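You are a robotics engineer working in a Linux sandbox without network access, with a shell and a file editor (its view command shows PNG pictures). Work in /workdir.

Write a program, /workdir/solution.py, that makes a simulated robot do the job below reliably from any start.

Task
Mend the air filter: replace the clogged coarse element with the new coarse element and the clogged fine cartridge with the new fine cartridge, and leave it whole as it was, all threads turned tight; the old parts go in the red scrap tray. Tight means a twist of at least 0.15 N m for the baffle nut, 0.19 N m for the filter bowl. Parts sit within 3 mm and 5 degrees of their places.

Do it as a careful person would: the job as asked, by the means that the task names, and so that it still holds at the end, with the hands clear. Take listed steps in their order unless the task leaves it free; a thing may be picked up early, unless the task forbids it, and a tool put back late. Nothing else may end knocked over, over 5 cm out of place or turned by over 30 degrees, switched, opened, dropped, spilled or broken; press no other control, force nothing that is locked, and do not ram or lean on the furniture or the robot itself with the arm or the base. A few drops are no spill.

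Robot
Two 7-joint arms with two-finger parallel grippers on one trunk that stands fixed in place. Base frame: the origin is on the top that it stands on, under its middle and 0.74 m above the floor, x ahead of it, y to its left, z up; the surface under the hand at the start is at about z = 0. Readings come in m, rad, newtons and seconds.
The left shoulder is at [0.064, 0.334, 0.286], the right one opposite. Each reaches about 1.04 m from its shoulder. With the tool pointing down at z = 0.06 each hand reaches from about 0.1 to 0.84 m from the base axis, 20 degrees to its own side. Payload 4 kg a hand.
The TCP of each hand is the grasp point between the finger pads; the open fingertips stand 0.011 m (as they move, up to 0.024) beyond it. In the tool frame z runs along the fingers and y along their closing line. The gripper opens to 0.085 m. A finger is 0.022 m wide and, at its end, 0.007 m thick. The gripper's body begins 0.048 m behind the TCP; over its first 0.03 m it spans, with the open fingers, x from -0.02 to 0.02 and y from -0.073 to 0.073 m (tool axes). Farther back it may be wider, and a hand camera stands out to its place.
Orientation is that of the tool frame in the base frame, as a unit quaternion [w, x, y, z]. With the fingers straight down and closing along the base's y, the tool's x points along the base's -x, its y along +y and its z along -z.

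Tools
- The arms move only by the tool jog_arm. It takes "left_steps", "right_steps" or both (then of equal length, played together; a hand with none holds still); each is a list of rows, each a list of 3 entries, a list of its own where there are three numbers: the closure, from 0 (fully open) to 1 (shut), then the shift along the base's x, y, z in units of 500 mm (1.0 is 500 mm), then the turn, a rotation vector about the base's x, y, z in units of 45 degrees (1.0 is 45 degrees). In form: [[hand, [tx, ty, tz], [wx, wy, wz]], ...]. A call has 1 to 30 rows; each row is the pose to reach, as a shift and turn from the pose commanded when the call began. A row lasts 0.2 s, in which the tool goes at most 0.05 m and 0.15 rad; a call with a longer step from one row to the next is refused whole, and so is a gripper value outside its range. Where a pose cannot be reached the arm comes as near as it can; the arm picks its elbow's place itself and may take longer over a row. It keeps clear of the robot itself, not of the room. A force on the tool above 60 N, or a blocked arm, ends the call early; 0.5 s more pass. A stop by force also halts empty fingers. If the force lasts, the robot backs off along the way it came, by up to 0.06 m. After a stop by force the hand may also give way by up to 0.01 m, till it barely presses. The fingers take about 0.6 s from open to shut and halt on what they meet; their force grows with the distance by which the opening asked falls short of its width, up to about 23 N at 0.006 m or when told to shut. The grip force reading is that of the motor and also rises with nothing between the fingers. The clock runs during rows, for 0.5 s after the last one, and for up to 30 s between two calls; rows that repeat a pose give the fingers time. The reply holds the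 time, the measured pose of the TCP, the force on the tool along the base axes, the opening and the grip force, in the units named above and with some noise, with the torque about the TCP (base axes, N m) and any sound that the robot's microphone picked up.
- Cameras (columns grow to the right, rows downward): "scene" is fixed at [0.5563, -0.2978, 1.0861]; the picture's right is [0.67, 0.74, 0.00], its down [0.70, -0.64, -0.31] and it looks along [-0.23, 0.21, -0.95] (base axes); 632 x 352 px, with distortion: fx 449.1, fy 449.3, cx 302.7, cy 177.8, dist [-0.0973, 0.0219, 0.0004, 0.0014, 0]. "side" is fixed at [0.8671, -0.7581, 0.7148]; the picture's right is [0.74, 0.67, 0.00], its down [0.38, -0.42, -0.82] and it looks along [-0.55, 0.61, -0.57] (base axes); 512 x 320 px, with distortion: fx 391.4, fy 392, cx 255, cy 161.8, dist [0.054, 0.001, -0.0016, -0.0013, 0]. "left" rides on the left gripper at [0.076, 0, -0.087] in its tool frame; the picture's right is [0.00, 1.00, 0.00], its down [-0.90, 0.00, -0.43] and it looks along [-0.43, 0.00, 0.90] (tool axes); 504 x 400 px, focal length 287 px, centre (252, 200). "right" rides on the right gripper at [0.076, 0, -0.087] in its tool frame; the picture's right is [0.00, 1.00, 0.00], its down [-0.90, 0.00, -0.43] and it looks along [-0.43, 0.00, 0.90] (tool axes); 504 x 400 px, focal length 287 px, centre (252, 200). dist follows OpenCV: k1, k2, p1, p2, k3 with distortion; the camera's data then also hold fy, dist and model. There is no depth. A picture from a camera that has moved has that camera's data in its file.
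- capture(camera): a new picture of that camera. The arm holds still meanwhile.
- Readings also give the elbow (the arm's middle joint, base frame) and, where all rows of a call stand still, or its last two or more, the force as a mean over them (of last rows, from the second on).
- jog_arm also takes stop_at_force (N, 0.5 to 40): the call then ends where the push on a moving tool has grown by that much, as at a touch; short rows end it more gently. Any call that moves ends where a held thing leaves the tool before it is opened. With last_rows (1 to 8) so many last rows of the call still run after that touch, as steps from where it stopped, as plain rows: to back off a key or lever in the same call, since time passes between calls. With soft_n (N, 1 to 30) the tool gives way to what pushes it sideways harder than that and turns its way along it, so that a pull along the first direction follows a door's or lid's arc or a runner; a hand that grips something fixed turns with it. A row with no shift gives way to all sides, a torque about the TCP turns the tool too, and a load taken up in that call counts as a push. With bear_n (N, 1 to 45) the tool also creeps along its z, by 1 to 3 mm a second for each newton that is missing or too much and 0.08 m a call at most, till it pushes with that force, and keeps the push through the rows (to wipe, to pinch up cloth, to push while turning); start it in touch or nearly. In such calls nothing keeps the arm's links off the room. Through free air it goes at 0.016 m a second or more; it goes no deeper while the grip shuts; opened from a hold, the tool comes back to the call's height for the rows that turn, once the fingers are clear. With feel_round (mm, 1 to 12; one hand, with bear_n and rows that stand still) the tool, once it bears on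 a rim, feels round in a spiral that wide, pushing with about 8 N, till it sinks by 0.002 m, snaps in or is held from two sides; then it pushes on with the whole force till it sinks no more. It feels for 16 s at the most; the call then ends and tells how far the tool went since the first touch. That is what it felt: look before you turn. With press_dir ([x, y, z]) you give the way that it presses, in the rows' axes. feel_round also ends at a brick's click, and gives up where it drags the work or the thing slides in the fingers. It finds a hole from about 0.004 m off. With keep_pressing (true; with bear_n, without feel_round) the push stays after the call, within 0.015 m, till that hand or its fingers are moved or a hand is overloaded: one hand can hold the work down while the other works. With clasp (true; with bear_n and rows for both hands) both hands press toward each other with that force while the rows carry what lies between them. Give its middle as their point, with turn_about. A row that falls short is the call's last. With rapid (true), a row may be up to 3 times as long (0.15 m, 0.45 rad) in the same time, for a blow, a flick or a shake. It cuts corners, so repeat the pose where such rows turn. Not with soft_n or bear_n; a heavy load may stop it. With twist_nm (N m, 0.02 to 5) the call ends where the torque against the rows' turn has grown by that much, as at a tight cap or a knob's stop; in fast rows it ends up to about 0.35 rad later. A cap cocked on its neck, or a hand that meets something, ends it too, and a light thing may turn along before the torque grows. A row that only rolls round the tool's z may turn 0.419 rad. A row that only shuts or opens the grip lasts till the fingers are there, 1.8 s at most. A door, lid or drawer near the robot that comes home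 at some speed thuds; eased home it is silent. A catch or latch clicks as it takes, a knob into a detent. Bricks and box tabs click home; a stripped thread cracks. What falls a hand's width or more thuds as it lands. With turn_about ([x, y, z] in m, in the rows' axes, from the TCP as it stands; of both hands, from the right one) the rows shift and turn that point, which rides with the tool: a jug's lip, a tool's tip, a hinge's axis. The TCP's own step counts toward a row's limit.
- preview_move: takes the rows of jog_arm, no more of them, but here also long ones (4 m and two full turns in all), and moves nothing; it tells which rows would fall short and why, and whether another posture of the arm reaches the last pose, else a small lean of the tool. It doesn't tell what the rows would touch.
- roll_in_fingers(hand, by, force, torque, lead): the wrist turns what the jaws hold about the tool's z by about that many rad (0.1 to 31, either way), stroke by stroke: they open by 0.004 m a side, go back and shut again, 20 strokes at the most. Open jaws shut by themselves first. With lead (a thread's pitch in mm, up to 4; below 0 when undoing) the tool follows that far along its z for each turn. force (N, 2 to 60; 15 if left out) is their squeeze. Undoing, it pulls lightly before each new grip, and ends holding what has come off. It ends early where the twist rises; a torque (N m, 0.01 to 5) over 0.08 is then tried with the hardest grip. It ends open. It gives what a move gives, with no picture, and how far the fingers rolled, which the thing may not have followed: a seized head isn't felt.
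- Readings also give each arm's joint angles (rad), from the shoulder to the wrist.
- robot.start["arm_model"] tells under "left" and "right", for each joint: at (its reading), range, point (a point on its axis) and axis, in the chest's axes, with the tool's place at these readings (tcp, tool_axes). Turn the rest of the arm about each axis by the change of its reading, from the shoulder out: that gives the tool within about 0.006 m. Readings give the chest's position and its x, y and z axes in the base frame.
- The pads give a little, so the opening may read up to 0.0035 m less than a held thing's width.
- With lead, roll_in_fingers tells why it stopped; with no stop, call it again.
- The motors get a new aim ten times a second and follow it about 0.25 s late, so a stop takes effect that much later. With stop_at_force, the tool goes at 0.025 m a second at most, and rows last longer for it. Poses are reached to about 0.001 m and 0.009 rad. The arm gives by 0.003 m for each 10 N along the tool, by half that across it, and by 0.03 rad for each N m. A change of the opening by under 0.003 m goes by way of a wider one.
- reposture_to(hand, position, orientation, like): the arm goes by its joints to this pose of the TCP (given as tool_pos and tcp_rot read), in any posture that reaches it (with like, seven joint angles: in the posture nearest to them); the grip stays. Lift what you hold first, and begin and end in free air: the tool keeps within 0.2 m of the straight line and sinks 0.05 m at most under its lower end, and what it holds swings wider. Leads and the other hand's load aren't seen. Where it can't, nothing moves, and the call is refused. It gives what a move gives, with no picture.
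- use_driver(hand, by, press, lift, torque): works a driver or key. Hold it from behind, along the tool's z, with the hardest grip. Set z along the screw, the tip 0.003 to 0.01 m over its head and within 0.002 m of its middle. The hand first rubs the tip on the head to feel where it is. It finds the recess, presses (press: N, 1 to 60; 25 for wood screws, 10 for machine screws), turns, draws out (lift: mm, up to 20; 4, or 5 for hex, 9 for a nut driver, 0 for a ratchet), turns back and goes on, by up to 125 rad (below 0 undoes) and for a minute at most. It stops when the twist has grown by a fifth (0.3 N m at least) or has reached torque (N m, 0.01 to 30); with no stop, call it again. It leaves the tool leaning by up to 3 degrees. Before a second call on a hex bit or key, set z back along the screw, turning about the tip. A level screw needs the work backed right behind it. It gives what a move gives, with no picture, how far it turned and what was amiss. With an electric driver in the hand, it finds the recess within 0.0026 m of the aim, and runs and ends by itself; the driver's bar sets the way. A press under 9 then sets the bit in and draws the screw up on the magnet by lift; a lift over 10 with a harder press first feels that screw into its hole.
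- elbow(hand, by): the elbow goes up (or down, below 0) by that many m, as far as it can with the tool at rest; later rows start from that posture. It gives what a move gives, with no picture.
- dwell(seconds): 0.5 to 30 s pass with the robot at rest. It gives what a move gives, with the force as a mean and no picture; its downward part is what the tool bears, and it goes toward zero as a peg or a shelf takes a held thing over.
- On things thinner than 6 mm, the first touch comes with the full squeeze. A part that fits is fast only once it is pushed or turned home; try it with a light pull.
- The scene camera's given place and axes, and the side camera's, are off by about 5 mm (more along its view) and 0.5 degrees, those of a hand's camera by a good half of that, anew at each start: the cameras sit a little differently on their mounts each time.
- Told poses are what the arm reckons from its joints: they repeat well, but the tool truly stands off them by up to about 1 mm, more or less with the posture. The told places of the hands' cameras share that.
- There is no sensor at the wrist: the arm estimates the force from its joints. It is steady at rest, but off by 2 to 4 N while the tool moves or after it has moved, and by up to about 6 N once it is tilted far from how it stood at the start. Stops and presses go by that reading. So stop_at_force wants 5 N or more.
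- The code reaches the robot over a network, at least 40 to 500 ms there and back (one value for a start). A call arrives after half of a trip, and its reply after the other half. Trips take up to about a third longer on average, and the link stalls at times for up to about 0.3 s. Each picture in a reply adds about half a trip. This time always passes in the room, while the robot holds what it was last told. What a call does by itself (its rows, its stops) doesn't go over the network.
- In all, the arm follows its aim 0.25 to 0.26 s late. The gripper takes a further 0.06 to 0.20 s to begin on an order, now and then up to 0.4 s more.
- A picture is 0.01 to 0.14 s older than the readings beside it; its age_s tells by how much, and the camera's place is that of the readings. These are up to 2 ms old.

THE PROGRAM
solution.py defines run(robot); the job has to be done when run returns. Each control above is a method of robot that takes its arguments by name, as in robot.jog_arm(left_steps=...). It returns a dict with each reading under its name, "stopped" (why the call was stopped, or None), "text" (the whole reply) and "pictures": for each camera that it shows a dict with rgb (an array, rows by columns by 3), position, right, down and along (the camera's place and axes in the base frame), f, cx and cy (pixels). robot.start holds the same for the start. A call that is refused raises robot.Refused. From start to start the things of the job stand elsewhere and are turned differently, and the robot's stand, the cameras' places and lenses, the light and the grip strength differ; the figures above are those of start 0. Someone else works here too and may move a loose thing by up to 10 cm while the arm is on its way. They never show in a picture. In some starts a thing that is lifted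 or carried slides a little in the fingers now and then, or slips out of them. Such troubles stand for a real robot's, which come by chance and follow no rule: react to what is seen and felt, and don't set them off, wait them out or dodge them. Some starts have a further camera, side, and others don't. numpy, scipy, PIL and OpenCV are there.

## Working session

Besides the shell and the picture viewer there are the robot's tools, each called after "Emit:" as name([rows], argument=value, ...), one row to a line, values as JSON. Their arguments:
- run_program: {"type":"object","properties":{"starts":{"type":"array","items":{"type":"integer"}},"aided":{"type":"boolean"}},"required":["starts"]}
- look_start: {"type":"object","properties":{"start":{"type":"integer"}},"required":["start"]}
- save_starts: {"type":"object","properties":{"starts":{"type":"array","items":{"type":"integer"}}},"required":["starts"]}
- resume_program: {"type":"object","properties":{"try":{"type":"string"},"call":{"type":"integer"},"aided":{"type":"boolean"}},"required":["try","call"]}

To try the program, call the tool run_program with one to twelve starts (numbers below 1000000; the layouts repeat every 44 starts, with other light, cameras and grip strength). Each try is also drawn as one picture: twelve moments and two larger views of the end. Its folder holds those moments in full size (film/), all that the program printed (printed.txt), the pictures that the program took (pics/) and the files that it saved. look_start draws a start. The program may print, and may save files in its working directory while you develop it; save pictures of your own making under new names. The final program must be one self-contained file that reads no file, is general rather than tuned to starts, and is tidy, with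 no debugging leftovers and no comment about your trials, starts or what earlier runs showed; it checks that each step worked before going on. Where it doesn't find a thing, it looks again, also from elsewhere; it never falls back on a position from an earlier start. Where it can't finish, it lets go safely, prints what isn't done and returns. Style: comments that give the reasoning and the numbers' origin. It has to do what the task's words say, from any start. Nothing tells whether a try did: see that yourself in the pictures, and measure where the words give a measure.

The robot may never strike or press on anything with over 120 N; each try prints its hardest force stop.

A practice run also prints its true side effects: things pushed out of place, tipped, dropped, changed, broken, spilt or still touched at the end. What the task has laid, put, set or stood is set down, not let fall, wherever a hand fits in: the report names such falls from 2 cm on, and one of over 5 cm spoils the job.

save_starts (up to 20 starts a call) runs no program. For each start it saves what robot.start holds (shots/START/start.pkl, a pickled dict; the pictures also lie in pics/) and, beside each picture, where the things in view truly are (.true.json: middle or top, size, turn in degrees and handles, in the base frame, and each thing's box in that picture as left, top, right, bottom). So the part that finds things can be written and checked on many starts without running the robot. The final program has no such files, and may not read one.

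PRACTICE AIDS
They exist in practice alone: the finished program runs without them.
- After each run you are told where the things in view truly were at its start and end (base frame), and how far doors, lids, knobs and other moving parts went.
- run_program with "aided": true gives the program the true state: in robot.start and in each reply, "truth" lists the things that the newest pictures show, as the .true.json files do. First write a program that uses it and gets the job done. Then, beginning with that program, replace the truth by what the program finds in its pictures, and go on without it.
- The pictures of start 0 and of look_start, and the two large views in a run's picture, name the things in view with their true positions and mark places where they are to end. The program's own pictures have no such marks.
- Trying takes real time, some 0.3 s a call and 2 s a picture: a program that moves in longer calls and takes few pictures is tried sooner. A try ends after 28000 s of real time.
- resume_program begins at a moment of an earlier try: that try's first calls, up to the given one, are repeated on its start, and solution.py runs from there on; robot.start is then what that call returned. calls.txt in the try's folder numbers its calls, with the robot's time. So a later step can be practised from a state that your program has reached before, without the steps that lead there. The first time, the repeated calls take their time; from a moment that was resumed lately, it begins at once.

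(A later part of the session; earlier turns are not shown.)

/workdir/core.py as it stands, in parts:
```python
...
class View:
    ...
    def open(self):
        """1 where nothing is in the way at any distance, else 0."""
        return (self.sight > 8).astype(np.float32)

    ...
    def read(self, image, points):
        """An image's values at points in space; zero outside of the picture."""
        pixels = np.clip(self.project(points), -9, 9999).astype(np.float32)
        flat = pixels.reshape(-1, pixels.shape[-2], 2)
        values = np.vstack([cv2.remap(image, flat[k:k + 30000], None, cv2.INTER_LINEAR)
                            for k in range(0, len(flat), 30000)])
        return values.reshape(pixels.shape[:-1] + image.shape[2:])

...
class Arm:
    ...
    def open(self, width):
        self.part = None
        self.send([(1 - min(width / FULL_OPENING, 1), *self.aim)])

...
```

View /workdir/runs/047_start3066/film.png

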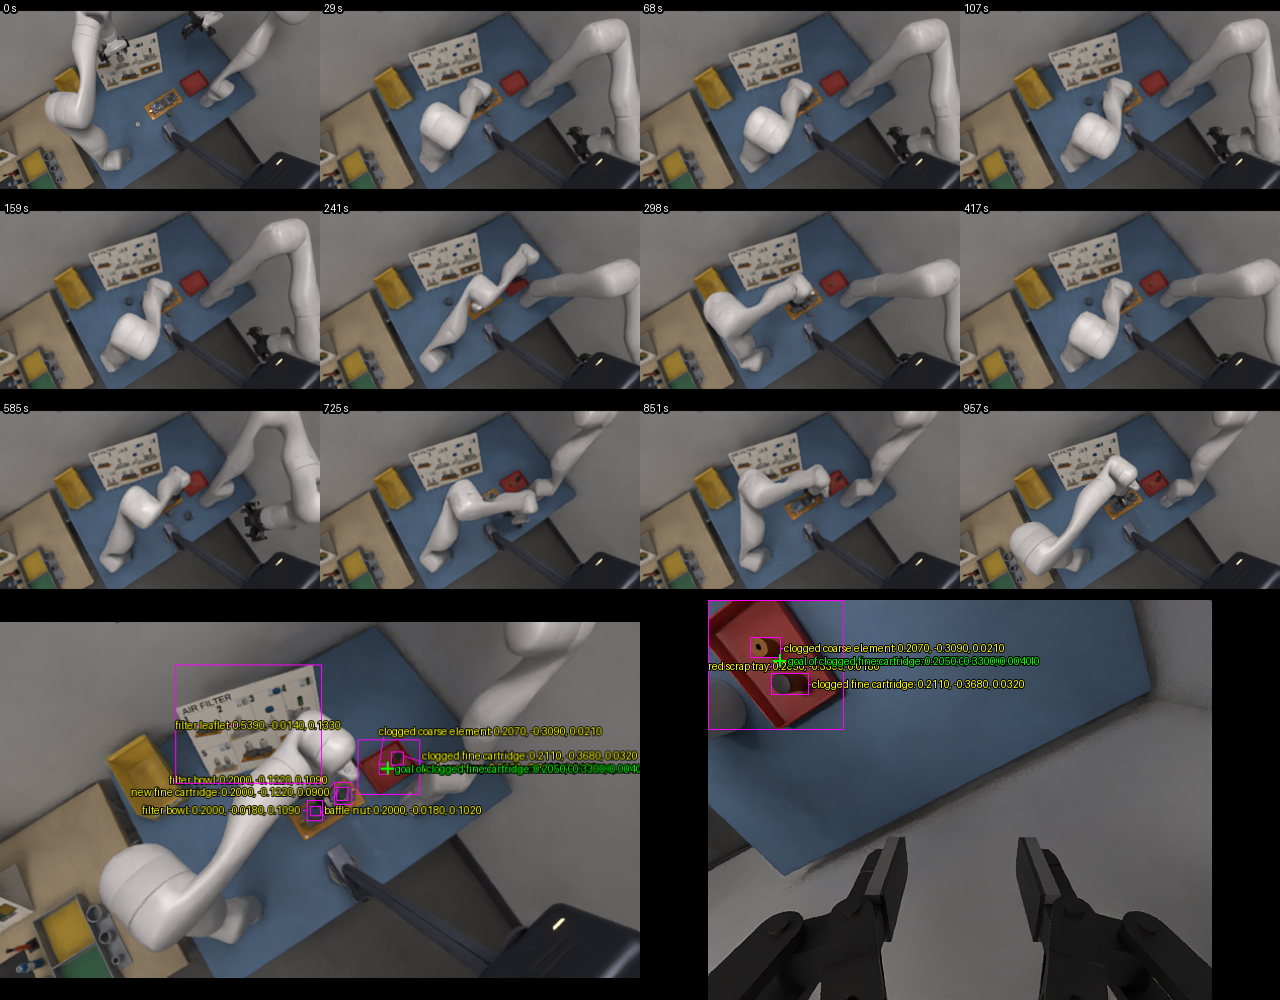

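```bash
cd /workdir && grep -A12 "SLIDE new element" runs/047_start3066/log.txt | cut -c1-140; grep -B14 "SETBACK" runs/047_start3067/log.txt | cut -c1-150
```

```text
   SLIDE new element -5.4
103  293.3 glide<grasp<grasp<fetch l p(0.3601 0.2602 0.1005) y2.55 tl0.000 o0.0255 F(-1 1 -1) T0.04 q3 -0.22 q7 0.20 n4
104  298.0 drive<go<travel<insert l p(0.2002 -0.0182 0.1652) y1.77 tl0.006 o0.0255 F(-0 1 -0) T-0.05 q3 -0.55 q7 -0.09 n20
105  299.8 feel_to<probe<lower<insert l p(0.2002 -0.0178 0.1456) y1.77 tl0.006 o0.0255 F(-1 -0 2) T0.08 q3 -0.53 q7 -0.12 n4 STOP stopped in
106  301.0 feel_to<probe<lower<insert l p(0.2003 -0.0179 0.1455) y1.77 tl0.006 o0.0255 F(-0 1 2) T0.12 q3 -0.53 q7 -0.12 n3 STOP stopped in 
107  311.5 press<insert<fit<fit l p(0.2003 -0.0118 0.1011) y1.76 tl0.003 o0.0255 F(-1 1 2) T0.01 q3 -0.48 q7 -0.17 n6 STOP stopped in row 6 
108  312.5 feel_to<probe<lower<insert l p(0.2005 -0.0119 0.1011) y1.76 tl0.003 o0.0255 F(-1 1 2) T0.08 q3 -0.48 q7 -0.17 n1 STOP stopped in 
109  314.4 press<fit<fit l p(0.2004 -0.0120 0.1011) y1.76 tl0.006 o0.0255 F(-1 4 16) T0.09 q3 -0.48 q7 -0.17 n6
110  315.2 press<fit<fit l p(0.2004 -0.0120 0.1011) y1.76 tl0.006 o0.0255 F(-0 2 4) T0.11 q3 -0.48 q7 -0.17 n1
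111  316.3 open<let_go<fit<fit l p(0.2001 -0.0120 0.1002) y1.76 tl0.006 o0.0444 F(-0 1 1) T0.19 q3 -0.48 q7 -0.17 n1
112  317.3 glide<let_go<fit<fit l p(0.1997 -0.0121 0.1651) y1.76 tl0.007 o0.0444 F(-0 2 -1) T0.13 q3 -0.56 q7 -0.07 n2
STEP fit ['baffle nut']
113  318.4 open<approach<fetch<fit l p(0.1995 -0.0123 0.1653) y1.76 tl0.006 o0.0552 F(-1 1 -0) T0.16 q3 -0.56 q7 -0.07 n1
243  665.9 start_thread<insert<fit<fit r p(0.4239 -0.1027 0.1247) y2.35 tl0.006 o0.0487 F(2 -2 4) T0.08 q3 0.69 q7 -0.90 n22
244  666.8 start_thread<insert<fit<fit r p(0.4217 -0.1019 0.1271) y2.36 tl0.002 o0.0487 F(2 2 0) T0.01 q3 0.69 q7 -0.91 n2
245  669.8 start_thread<insert<fit<fit r p(0.4210 -0.1005 0.1276) y-1.17 tl0.006 o0.0487 F(-1 3 -0) T0.19 q3 -0.06 q7 1.38 n12
246  681.4 press<insert<fit<fit r p(0.4209 -0.0995 0.1178) y-1.18 tl0.010 o0.0483 F(-0 1 -1) T0.10 q3 -0.06 q7 1.34 n6 STOP stopped in row 6 (right ha
247  682.5 feel_to<probe<lower<insert r p(0.4211 -0.0995 0.1178) y-1.18 tl0.011 o0.0483 F(2 -1 -1) T0.02 q3 -0.06 q7 1.33 n1 STOP stopped in row 1 (ri
248  687.5 start_thread<insert<fit<fit r p(0.4233 -0.1003 0.1177) y2.36 tl0.006 o0.0483 F(2 0 5) T0.06 q3 0.69 q7 -0.89 n22
249  688.5 start_thread<insert<fit<fit r p(0.4229 -0.0997 0.1203) y2.36 tl0.004 o0.0483 F(1 -1 -2) T-0.02 q3 0.69 q7 -0.89 n2
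250  691.4 start_thread<insert<fit<fit r p(0.4226 -0.1000 0.1208) y-1.18 tl0.004 o0.0483 F(2 -0 1) T0.04 q3 -0.06 q7 1.36 n12
251  708.6 press<insert<fit<fit r p(0.4206 -0.0953 0.1162) y-1.24 tl0.007 o0.0483 F(-3 5 8) T0.12 q3 -0.07 q7 1.29 n6
252  709.4 press<insert<fit<fit r p(0.4206 -0.0954 0.1163) y-1.23 tl0.010 o0.0483 F(-1 6 1) T0.08 q3 -0.07 q7 1.30 n1
253  710.4 feel_to<probe<lower<insert r p(0.4205 -0.0954 0.1163) y-1.24 tl0.010 o0.0483 F(1 1 -1) T0.06 q3 -0.07 q7 1.30 n1 STOP stopped in row 1 (rig
254  715.3 start_thread<insert<fit<fit r p(0.4261 -0.1046 0.1161) y2.36 tl0.004 o0.0483 F(2 0 5) T0.03 q3 0.65 q7 -0.89 n22
255  716.3 start_thread<insert<fit<fit r p(0.4252 -0.1053 0.1190) y2.36 tl0.002 o0.0483 F(1 -1 1) T-0.07 q3 0.68 q7 -0.88 n2
256  719.3 start_thread<insert<fit<fit r p(0.4239 -0.1021 0.1193) y-1.16 tl0.004 o0.0483 F(-2 3 2) T0.05 q3 -0.10 q7 1.36 n12
SETBACK the fine filter's bowl does not go onto its place
```

```bash
cd /workdir && for f in src/*.py; do awk -v f=${f:4:1} 'length>100{print f":"NR": "$0}' $f; done; python - <<'EOF'
import re,ast,collections
s=open('/workdir/core.py').read()
t=ast.parse(s)
defs=[n.name for n in ast.walk(t) if isinstance(n,(ast.FunctionDef,ast.ClassDef))]+[x.id for n in t.body if isinstance(n,ast.Assign) for tg in n.targets for x in ast.walk(tg) if isinstance(x,ast.Name)]
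print([d for d in defs if len(re.findall(r'\b%s\b'%d,s))<2])
for f in ast.walk(t):
    if isinstance(f,ast.FunctionDef):
        st=collections.Counter(x.id for x in ast.walk(f) if isinstance(x,ast.Name) and isinstance(x.ctx,ast.Store))
        ld={x.id for x in ast.walk(f) if isinstance(x,ast.Name) and isinstance(x.ctx,ast.Load)}
        un=[k for k in list(st)+[a.arg for a in f.args.args] if k not in ld and k not in('_',)]
        if un: print(f.name,un)
EOF
```

```text
a:96:         by_plug = self.lying and (pos + PINCH * rot[:, 2] - self.foot) @ self.axis > PLUG_GRIP - 0.01
b:21:         self.sight = np.full(self.logs.shape[:2], 9, np.float32)    # how far till the robot hides it
b:198:         spill = np.minimum(*(view.read(view.colours[colour], placed(poses, ring)) for ring in outside))
b:226:     poses = np.column_stack([placed(plate, offsets * [1, 1, 0])[0, :, :2], offsets[:, 2] + plate[2]])
b:227:     found = [climb(score, pose, (0.015, 0.015, 0.07)) for pose in poses[np.argsort(-score(poses))[:5]]]
b:233:     """Points of the bench's top that a picture shows. Specks and the dark blue sign are left out."""
b:289:         inner, outer = (outline(view, *pose_of(pose[None]), piece, grow) for grow in (-band, 2 * band))
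b:290:         value = (ramp(view.sees(inner).mean(), 0.2, 0.5) * ramp(view.read(foreign, inner).mean(), 0.5, 0.1)
b:306:         # A lying part is found by the piece and then swung round it; its other end may be propped up.
b:307:         pose = best(start + grid(around, around, [kind.radius], headings[:48:4], [0]), [piece], band,
b:318:     """A filter's axis, from the black drain plug on its bowl. None if that does not show near centre."""
b:321:         inner, outer = (view.read(view.light, outline(view, feet, 0 * feet + UP, BOWL.shape[1], grow))
c:48: TUCKED = np.array([-0.35, 0, 2.05, 0, 1.44])    # joints 2 to 6 of an arm that can swing past the mast
c:183:         own = gaps([rod(*item) for item in column(self.chain)], centres[:, hand], radii[hand]).min(axis=1)
c:212:             # An aim that is out of reach is given up by the robot; one that meets resistance is kept.
c:271:         """Goes by the joints, in short hops: on a long one the robot may take a detour of its own."""
c:281:         by the joints if the elbow has strayed already, is to swing wide or passes close to something.
d:54:         return (np.abs(self.local(self.leaflet, points)[:, :2] - (0, 0.1)) < (0.2, 0.08)).all(axis=1)
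d:59:         return np.dstack([x, y, np.full_like(x, height)]) @ spin(self.plate[2]).T + at_height(self.plate, 0)
d:87:         """The brass ports and the leaflet's drawings look like parts; a part may show against them."""
d:111:             self.extent = np.array([np.minimum(self.extent[0], low), np.maximum(self.extent[1], high)])
d:115:         """Notes what a close view shows to be other than bench, within a hand's width of a point."""
d:117:         self.bare &= ~(near & (view.read((1 - view.colours["bench"]) * view.open, self.cells) > 0.8))
d:130:         # The bench stands in a corner: walls run behind the leaflet and beyond the fine filter's end.
d:135:             solids += [block(self.leaflet, LEAFLET * (0, 0.5, 0.5), (LEAFLET[0], 0.002, 0.153), 0.012,
d:200:         return self.room.solids(skip) + [rod(*item) for arm in self.arms for item in column(arm.chain)]
d:228:         """An upright reach at which the hand can roll by one of the turns, the larger the better."""
d:235:             worst = np.max([np.roll(cost, -step) for step in range(min(steps, 0), max(steps, 0) + 1)],
d:327:         """The level shift, if any, after which a load can be lifted without catching on anything."""
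d:332:         room = gaps(self.furniture(), way[:, :, None] + balls[:, :3] @ arm.rot.T + arm.pos, balls[:, 3])
d:359:             reaches += [Reach(arm, pos[k], rot[k], lift, opening, postures[k], cost[k] + costs[which[k]])
d:364:         """The reach that puts a held part in the tray: standing, else a little aslant, else lying."""
d:386:         space = np.min([gaps(solids, cells + height * UP, 0) for height in (0.01, 0.06, 0.13)], axis=0)
d:428:             # A part that is hemmed in is better moved first than grasped aslant with no room to spare.
d:447:             foot, axis = self.room.landing(part.kind, reach.pos + reach.rot @ hold[0], reach.rot @ hold[1])
d:448:             if len(fresh) < 24 and not any(np.linalg.norm(foot - laid.foot) < 0.1 and axis @ laid.axis > 0.8
d:452:                 grasps = [grasp for grasp in self.any_grasps(tried[-1], taker) if grasp[0].cost < 3.5]
d:455:         return next(iter(fresh or options or self.placings(arm, part, hold, spots[arm], [np.pi])), None)
d:460:         spots = {arm: self.handy_spots(part, arm, taker) for arm in {reach.arm for reach, _ in grasps}}
d:486:             rod(at_height(point, 0.45), at_height((shoulder + at_height(point, 0)) / 2, 0.65), 0.06))]
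d:492:         pos = at_height(chain.points[0], 0) + out[:, None] * spin(bearing)[:, :, 0] + np.outer(height, UP)
d:501:                 + (ramp(gaps(self.work_zone(self.other(arm)), centres, radii), 0.1, -0.1) ** 2).sum(axis=1)
d:507:             cost += 6 * (arm.clearance(way, arm.on_hand(), solids)[0].reshape(8, -1).min(axis=0) < 0)
d:513:         bearing, out, yaw = grid(np.arange(16) * TURN / 16, (0.27, 0.4, 0.55), np.arange(6) * TURN / 6).T
d:527:                                                np.arange(8) * TURN / 8, (0.16, 0.25), (0, 0.5, -0.5)).T
d:529:         pos = at_height(part.middle, 0) + out[:, None] * spin(bearing)[:, :, 0] + np.outer(height, UP)
d:539:         effort[useful] += 4 * ramp(gaps(self.furniture((part,)), rays, 0).min(axis=0), 0.015, -0.005)
d:544:             reaches += [Reach(arm, pos[useful[k]], rot[useful[k]], 0.0, arm.opening, postures[k], cost[k])
e:106:                 seeds = [last] + [seed for seed in seeds if 0.012 < np.linalg.norm((seed - last)[:2]) < 0.14]
e:107:             fits += find_part(view, part, piece, [at_height(seed, room.floor(seed)) for seed in seeds[:16]])
e:157:         interest = room.on_bench(cells) / (1 + (np.linalg.norm((cells - around)[:, :2], axis=1) / 0.2) ** 2)
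e:237:         near = np.linalg.norm(arm.pos - reach.above) + 0.1 * np.linalg.norm(arm.rot - reach.rot) < 0.03
e:330:         self.set_down(arm, lambda: self.planner.aside(arm, part, arm.hold, taker or part.station.arm))
e:363:                 self.put_aside(self.fetch(other, lambda *job: (shifting(*job), True), other.station.arm))
e:410:             costs[arm, bowl.station] = (reach.cost if reach else 99) + 2 * ramp(out, 0.3, 0.22) + out
e:512:         """Lowers a held part onto its stud, spigot or neck, and feels round if it sits on the rim."""
e:525:         """Makes the first stroke, slowly and with a light push, and tells if the thread has taken."""
e:544:         arm.regrip(part, reach.pos + max(part.rise, 0) * UP, arm.roll_to(spin(reach.turn / 2) @ reach.rot))
e:560:             stopped = arm.send(arm.rolling(pos, arm.aim[1], reach.turn, max(lead, -max(part.rise, 0))),
e:602:         """Puts a part on the filter and turns it tight. What a setback left there comes off first."""
e:680:             print("Both inserts are replaced, all threads are tight, the old parts are in the tray.")
[]
rolling ['self']
seat ['self']
local ['self']
lower ['self']
let_go ['self']
unscrew ['self']
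start_thread ['self']
tighten ['self']
```

```bash
cd /workdir && ls && wc -l src/*.py && cat build.sh && cat src/a_head.py
```

```text
build.sh
cam.py
cases.txt
core.py
ctx.sh
dev_bowl.py
dev_collect.py
dev_drop.py
dev_flip.py
dev_log.py
dev_plug.py
dev_prev.py
dev_res.py
dev_slide.py
dr.sh
ds.py
ed.py
f1.txt
f2.txt
fuzz.py
fuzz1.txt
fz
good_029.py
lay.py
lib0.py
ls_spot.py
mastv.py
mastv2.py
mock.py
mock1.txt
mock2.txt
mos.py
ov.py
ov2.py
pic.py
pics
roll.py
rollv.py
rp.py
runs
rv.py
sh.sh
shots
solution.py
sp.sh
src
src_v1
src_v2
src_v3
src_v4
src_v5
start0
stat.py
t1.py
t2.py
t_bowl.py
t_box.py
t_cls.py
t_col.py
t_crop.py
t_det.py
t_first.py
t_head.py
t_leaf.py
t_map.py
t_np.py
t_one.py
t_p.py
t_part.py
t_pl.py
t_pl2.py
t_route.py
t_scene.py
t_show.py
t_sv.py
t_un.py
t_way.py
t_wide.py
v
vis.py
   306 src/a_head.py
   355 src/b_vision.py
   349 src/c_motion.py
   546 src/d_room.py
   684 src/e_job.py
  2240 total
#!/bin/bash
# build.sh [devfile]
cd /workdir; cat src/a_head.py src/b_vision.py src/c_motion.py src/d_room.py src/e_job.py > core.py; cp core.py solution.py
for f in "$@"; do cat $f >> solution.py; done
python -c "import ast;ast.parse(open('solution.py').read())"; wc -l solution.py
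"""Service a two-stage air filter with a two-armed robot.

The fixed cameras give a rough map of the bench, a hand camera refines each place just before the
hand goes there, and touch gives the last millimetre. All lengths are in metres, all angles in
radians. The sizes of parts, furniture and robot were measured in pictures and by touch.
"""
import itertools
from contextlib import suppress
from dataclasses import dataclass, field, replace

import cv2
import numpy as np
from scipy.sparse.csgraph import dijkstra
from scipy.spatial.transform import Rotation

UP = np.array([0.0, 0.0, 1.0])
TURN = 2 * np.pi
FULL_OPENING = 0.085
MOST_SLIDE = 0.014  # a load that touches down this much early may just have slid in the fingers
PINCH = 0.017       # a part that is hard to get at is held this far past the TCP, by the pads' ends
HOVER = 0.135       # with the TCP this high the fingers clear any loose part, wherever it has gone

PLATE = np.array([0.125, 0.055, 0.005])     # half length, half width, thickness
STATION_OFFSET = 0.052                      # from the plate's middle to either filter
HOUSING_TOP = 0.062
TRAY = np.array([0.085, 0.065, 0.035])      # half length, half width, height
TRAY_FLOOR = 0.004
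BIN = np.array([0.075, 0.118, 0.125])       # the yellow parts bin, likewise
CAMERA = np.array([0.076, 0, -0.087])       # a hand camera's place in the tool frame
LEAFLET = np.array([0.21, 0.153, 0.265])    # half width, how far its face leans back, height


@dataclass(frozen=True)
class Kind:
    """What a kind of part is like. All are round, so a foot point and an axis give their pose."""
    radius: float
    height: float
    width: float            # the opening that the fingers read when they hold it
    grip: float             # the TCP's height above its foot when it is held
    seat: float             # its foot's height when it is fitted
    shape: tuple            # the cylinders that a camera sees: (radius, from, to)
    reversible: bool        # whether its ends are alike
    pitch: float = 0.0      # of its thread, if it has one
    travel: float = 0.0     # from where the thread takes to where it is home
    twists: tuple = ()      # tightening torques in N m: the one aimed at, then ones that will do


# The fingertips reach 0.023 m past the TCP. The grips keep them above the bench for the flat nut,
# above the neck for the inserts and above the collar for a bowl. Of the clear bowls only the collar
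# and the drain plug show. The twists are twice what the job asks, then a fifth more than it asks.
BOWL = Kind(0.0255, 0.094, 0.0485, 0.054, HOUSING_TOP, ((0.0255, 0, 0.018), (0.007, 0.079, 0.087)),
            False, 0.002, 0.004, (0.38, 0.3, 0.23))
PLUG_GRIP, PLUG_WIDTH = 0.0895, 0.0148      # pads this far from a bowl's foot just clear its dome
NUT = Kind(0.0155, 0.013, 0.0307, 0.0265, 0.096, ((0.0155, 0, 0.013),),
           True, 0.001, 0.006, (0.3, 0.24, 0.18))
ELEMENT = Kind(0.013, 0.034, 0.0257, 0.04, HOUSING_TOP, ((0.013, 0, 0.034),), True)
CARTRIDGE = Kind(0.014, 0.055, 0.028, 0.044, HOUSING_TOP, ((0.014, 0, 0.055),), False)


@dataclass(eq=False)
class Part:
    name: str
    kind: Kind
    colours: tuple              # the one that tells it apart, then any other that it has
    station: "Station"
    place: str                  # "filter", "bench", "hand", "tray" or "lost"
    foot: np.ndarray = None     # for a lost part, where it was last known to be
    axis: np.ndarray = field(default_factory=UP.copy)
    rise: float = 0.0           # how far up its thread the turns so far should have brought it
    fallen: bool = False        # whether it has slipped from the fingers and not been held since
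    crowded: bool = False       # whether its neighbours have to make room for the hand
    sure: bool = True           # whether it is known which of its ends is the foot
    misses: list = field(default_factory=list)      # places where it seemed to be, and was not

    @property
    def middle(self):
        return self.foot + self.axis * self.kind.height / 2

    @property
    def anchors(self):
        """The middles of the pieces of it that show."""
        return self.foot + np.outer(np.mean(np.array(self.kind.shape)[:, 1:], axis=1), self.axis)

    @property
    def upright(self):
        return self.axis[2] > 0.9

    @property
    def lying(self):
        return abs(self.axis[2]) < 0.5

    def span(self, pos, rot):
        """The opening at which the fingers hold it: end to end, by a bowl's plug, or across."""
        if abs(self.axis @ rot[:, 1]) > 0.7:
            return self.kind.height
        by_plug = self.lying and (pos + PINCH * rot[:, 2] - self.foot) @ self.axis > PLUG_GRIP - 0.01
        return PLUG_WIDTH if by_plug else self.kind.width

    def hold(self, pos, rot):
        """Its foot and axis in the tool frame, once the pads have centred it and lined it up."""
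        middle, axis = (self.middle - pos) @ rot * (1, 0, 1), self.axis @ rot
        axis = unit(axis * ((0, 1, 0) if abs(axis[1]) > 0.7 else (1, 0, 1)))
        return middle - axis * self.kind.height / 2, axis

    def lose(self):
        """Notes that it is not where, or not as, it seemed to be."""
        self.misses.append(self.middle)
        self.place = "lost"

    def turn_over(self):
        self.foot, self.axis = self.foot + self.axis * self.kind.height, -self.axis


@dataclass(eq=False)
class Station:
    """One of the two filters on the plate."""
    side: int                   # the end of the plate that it is on
    pin: tuple                  # radius and top of the stud or spigot in its middle
    centre: np.ndarray = None
    felt: bool = False          # whether the centre was found by touch, not only seen
    arm: "Arm" = None


class Setback(Exception):
    """A step did not work; the caller may try again in another way."""


# ------------------------------------------------------------------------------------ geometry

def rotation(vector):
    return Rotation.from_rotvec(vector).as_matrix()


def rotation_vector(matrix):
    return Rotation.from_matrix(matrix).as_rotvec()


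def spin(angle):
    """Rotation (or a stack of rotations) about the vertical."""
    return rotation(np.multiply.outer(angle, UP))


def hand_rotation(yaw, lean=0.0):
    """Fingers down, closing along a level line; a positive lean raises the camera's side."""
    return spin(yaw) @ np.diag([-1.0, 1.0, -1.0]) @ rotation(np.multiply.outer(lean, [0, 1.0, 0]))


def unit(vector):
    return vector / np.maximum(np.linalg.norm(vector, axis=-1, keepdims=True), 1e-9)


def frame_along(axis):
    """A right-handed frame whose z is the given axis."""
    side = unit(np.cross(UP if abs(axis[2]) < 0.9 else [1.0, 0, 0], axis))
    return np.stack([side, np.cross(axis, side), axis], axis=1)


def grid(*ranges):
    return np.array(list(itertools.product(*ranges)), float)


def at_height(point, height):
    return np.array([point[0], point[1], height])


def placed(poses, points):
    """Points given in a thing's own frame, for each of its poses (x, y, yaw) on the bench."""
    poses = np.atleast_2d(poses)
    shift = np.pad(poses[:, :2], ((0, 0), (0, 1)))
    return np.atleast_2d(points) @ spin(poses[:, 2]).transpose(0, 2, 1) + shift[:, None]


def rectangle(half_x, half_y, height, count=12):
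    along = np.linspace(-1, 1, count)
    rim = np.vstack([grid(along, (-1, 1)), grid((-1, 1), along[1:-1])])
    return np.column_stack([rim * [half_x, half_y], np.full(len(rim), height)])


def climb(score, start, step, halvings=4):
    """Pattern search for the best score near start. Returns the score and where it is."""
    best, step = np.array(start, float), np.array(step, float)
    moves = grid(*[(0, -1, 1) if size else (0,) for size in step])
    for _ in range(halvings + 1):
        for _ in range(12):
            scores = score(best + moves * step)
            choice = np.argmax(scores)
            best += moves[choice] * step
            if choice == 0:
                break
        step /= 2
    return scores[choice], best


class Chain:
    """One arm's kinematics, for many postures at once."""

    def __init__(self, start, side):
        model = start["arm_model"][side]
        chest, origin = np.array(start["chest axes"]).T, np.array(start["chest position"])
        self.zero = np.array(model["at"])
        self.low, self.high = np.array(model["range"]).T
        self.points = np.array(model["point"]) @ chest.T + origin
        self.axes = unit(np.array(model["axis"]) @ chest.T)
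        self.tcp = chest @ model["tcp"] + origin
        self.rot = rotation(rotation_vector(chest @ np.array(model["tool_axes"]).T))
        self.skews = [np.cross(np.eye(3), axis) for axis in self.axes]

    def forward(self, joints):
        """The TCP, the tool's axes, and each joint's point and axis."""
        change = (np.atleast_2d(joints) - self.zero)[:, :, None, None]
        rot, shift = np.tile(np.eye(3), (len(change), 1, 1)), np.zeros((len(change), 3))
        points, axes = [], []
        for k, skew in enumerate(self.skews):
            points.append(rot @ self.points[k] + shift)
            axes.append(rot @ self.axes[k])
            rot = rot @ (np.eye(3) + np.sin(change[:, k]) * skew
                         + (1 - np.cos(change[:, k])) * (skew @ skew))
            shift = points[-1] - rot @ self.points[k]
        return rot @ self.tcp + shift, rot @ self.rot, np.stack(points, 1), np.stack(axes, 1)

    def inverse(self, pos, rot, near=None):
        """Joint angles for tool poses, NaN where there are none.

        The third joint, which swings the elbow, is held: at zero (elbow up) or as in near.
        """
        pos, rot = np.reshape(pos, (-1, 3)), np.reshape(rot, (-1, 3, 3))
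        count = max(len(pos), len(rot))
        pos, rot = np.broadcast_to(pos, (count, 3)), np.broadcast_to(rot, (count, 3, 3))
        if near is None:
            joints = np.tile([0, 0.6, 0, 1.8, 0, 0.74, 0], (count, 1))
            out = pos - 0.3 * rot[:, :, 2] - self.points[0]
            joints[:, 0] = np.arctan2(out[:, 1], out[:, 0]) * np.sign(self.axes[0, 2])
            twist = self.forward(joints)[1].transpose(0, 2, 1) @ rot
            sense = np.sign(self.axes[6] @ self.rot[:, 2])
            joints[:, 6] = sense * np.arctan2(twist[:, 1, 0] - twist[:, 0, 1],
                                              twist[:, 0, 0] + twist[:, 1, 1])
        else:
            joints = np.array(np.broadcast_to(near, (count, 7)))
        for _ in range(25):
            tcp, tool, points, axes = self.forward(joints)
            error = np.hstack([pos - tcp, 0.3 * rotation_vector(rot @ tool.transpose(0, 2, 1))])
            if np.abs(error).max() < 1e-4:
                break
            slopes = np.concatenate([np.cross(axes, tcp[:, None] - points), 0.3 * axes], axis=2)
            slopes[:, 2] = 0
            step = np.linalg.solve(slopes @ slopes.transpose(0, 2, 1) + 1e-4 * np.eye(7),
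                                   slopes @ error[..., None])[..., 0]
            joints += step / np.maximum(1, 2 * np.abs(step).max(axis=1, keepdims=True))
        if near is None:
            joints = (joints + np.pi) % TURN - np.pi
        joints[np.abs(error).max(axis=1) > 1e-3] = np.nan
        return joints

    def usable(self, joints, slack=1.0):
        """Whether postures keep off the joints' ends.

        The wrist's roll gets the widest berth: near its end the arm swings the elbow out instead.
        """
        berth = slack * np.array([0.15, 0.1, 0, 0.03, 0.9, 0.1, 0.6])
        stretch = slack * np.array([0, 0, 0, 0.2, 0, 0, 0])
        return ((joints > self.low + berth + stretch) & (joints < self.high - berth)).all(axis=-1)


def hand_balls(opening):
    """The hand as balls (x, y, z, radius) in the tool frame; the first twelve are the fingers."""
    tip = np.interp(opening, [0.03, 0.05, 0.07, 0.085], [0.023, 0.0205, 0.016, 0.011])
    knuckle = np.interp(opening, [0, 0.085], [0.032, 0.075])
    sides = (-1, 1)
    balls = [(x * 0.006, y * (opening / 2 + 0.0065), tip - back, 0.0065)
             for back in (0.006, 0.018, 0.030) for x in sides for y in sides]
    balls += [(x * 0.007, y * (reach - 0.014), z, 0.014) for x in sides for y in sides
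              for reach, z in ((knuckle, -0.028), (knuckle / 2 + 0.036, -0.052), (0.068, -0.076))]
    balls += [(0, y * 0.02, -0.068, 0.022) for y in sides]                          # palm
    balls += [(0, 0, z, 0.04) for z in (-0.115, -0.15, -0.19, -0.23, -0.27)]        # body
    balls += [(0.08, 0, -0.095, 0.023), (0.05, 0, -0.1, 0.02), (-0.04, 0, -0.097, 0.023)]  # camera
    balls += [(0.056, y, -0.15, 0.026) for y in (-0.025, 0, 0.025)]                 # wrist camera
    return np.array(balls)


def link_balls(points):
    """Centres and radii of balls along the upper arm and the forearm."""
    share = np.linspace(0, 1, 8)[:, None]
    upper = points[:, None, 1] + share[1:] * (points[:, None, 3] - points[:, None, 1])
    fore = points[:, None, 3] + share[1:] * (points[:, None, 5] - points[:, None, 3])
    return np.concatenate([upper, fore], axis=1), np.repeat([0.06, 0.055], 7)


def arm_balls(chain, joints, on_hand):
    """Centres (for each posture) and radii of the balls on the hand, then those of the links."""
    tcp, rot, points, _ = chain.forward(joints)
    centres, radii = link_balls(points)
    hand = on_hand[:, :3] @ rot.transpose(0, 2, 1) + tcp[:, None]
    return np.concatenate([hand, centres], axis=1), np.concatenate([on_hand[:, 3], radii])


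# The robot's mast as rods (one end, the other end, radius): its foot, neck, pole, head and bracket.
MAST = [((0, 0, 0), (0, 0, 0.035), 0.053), ((0, 0, 0.035), (0, 0, 0.075), 0.04),
        ((0, 0, 0.11), (-0.155, 0, 0.74), 0.027), ((-0.15, 0, 0.78), (-0.12, 0, 0.86), 0.055),
        *[((-0.1, y, 0.1), (0.062, y, 0.1), 0.016) for y in (-0.016, 0, 0.016)]]


def column(chain):
    """An arm's column and shoulder, as rods."""
    shoulder = at_height(chain.points[0], chain.points[1, 2])
    return [(at_height(shoulder, 0), shoulder, 0.049), (shoulder - 0.05 * UP, shoulder, 0.064)]
```

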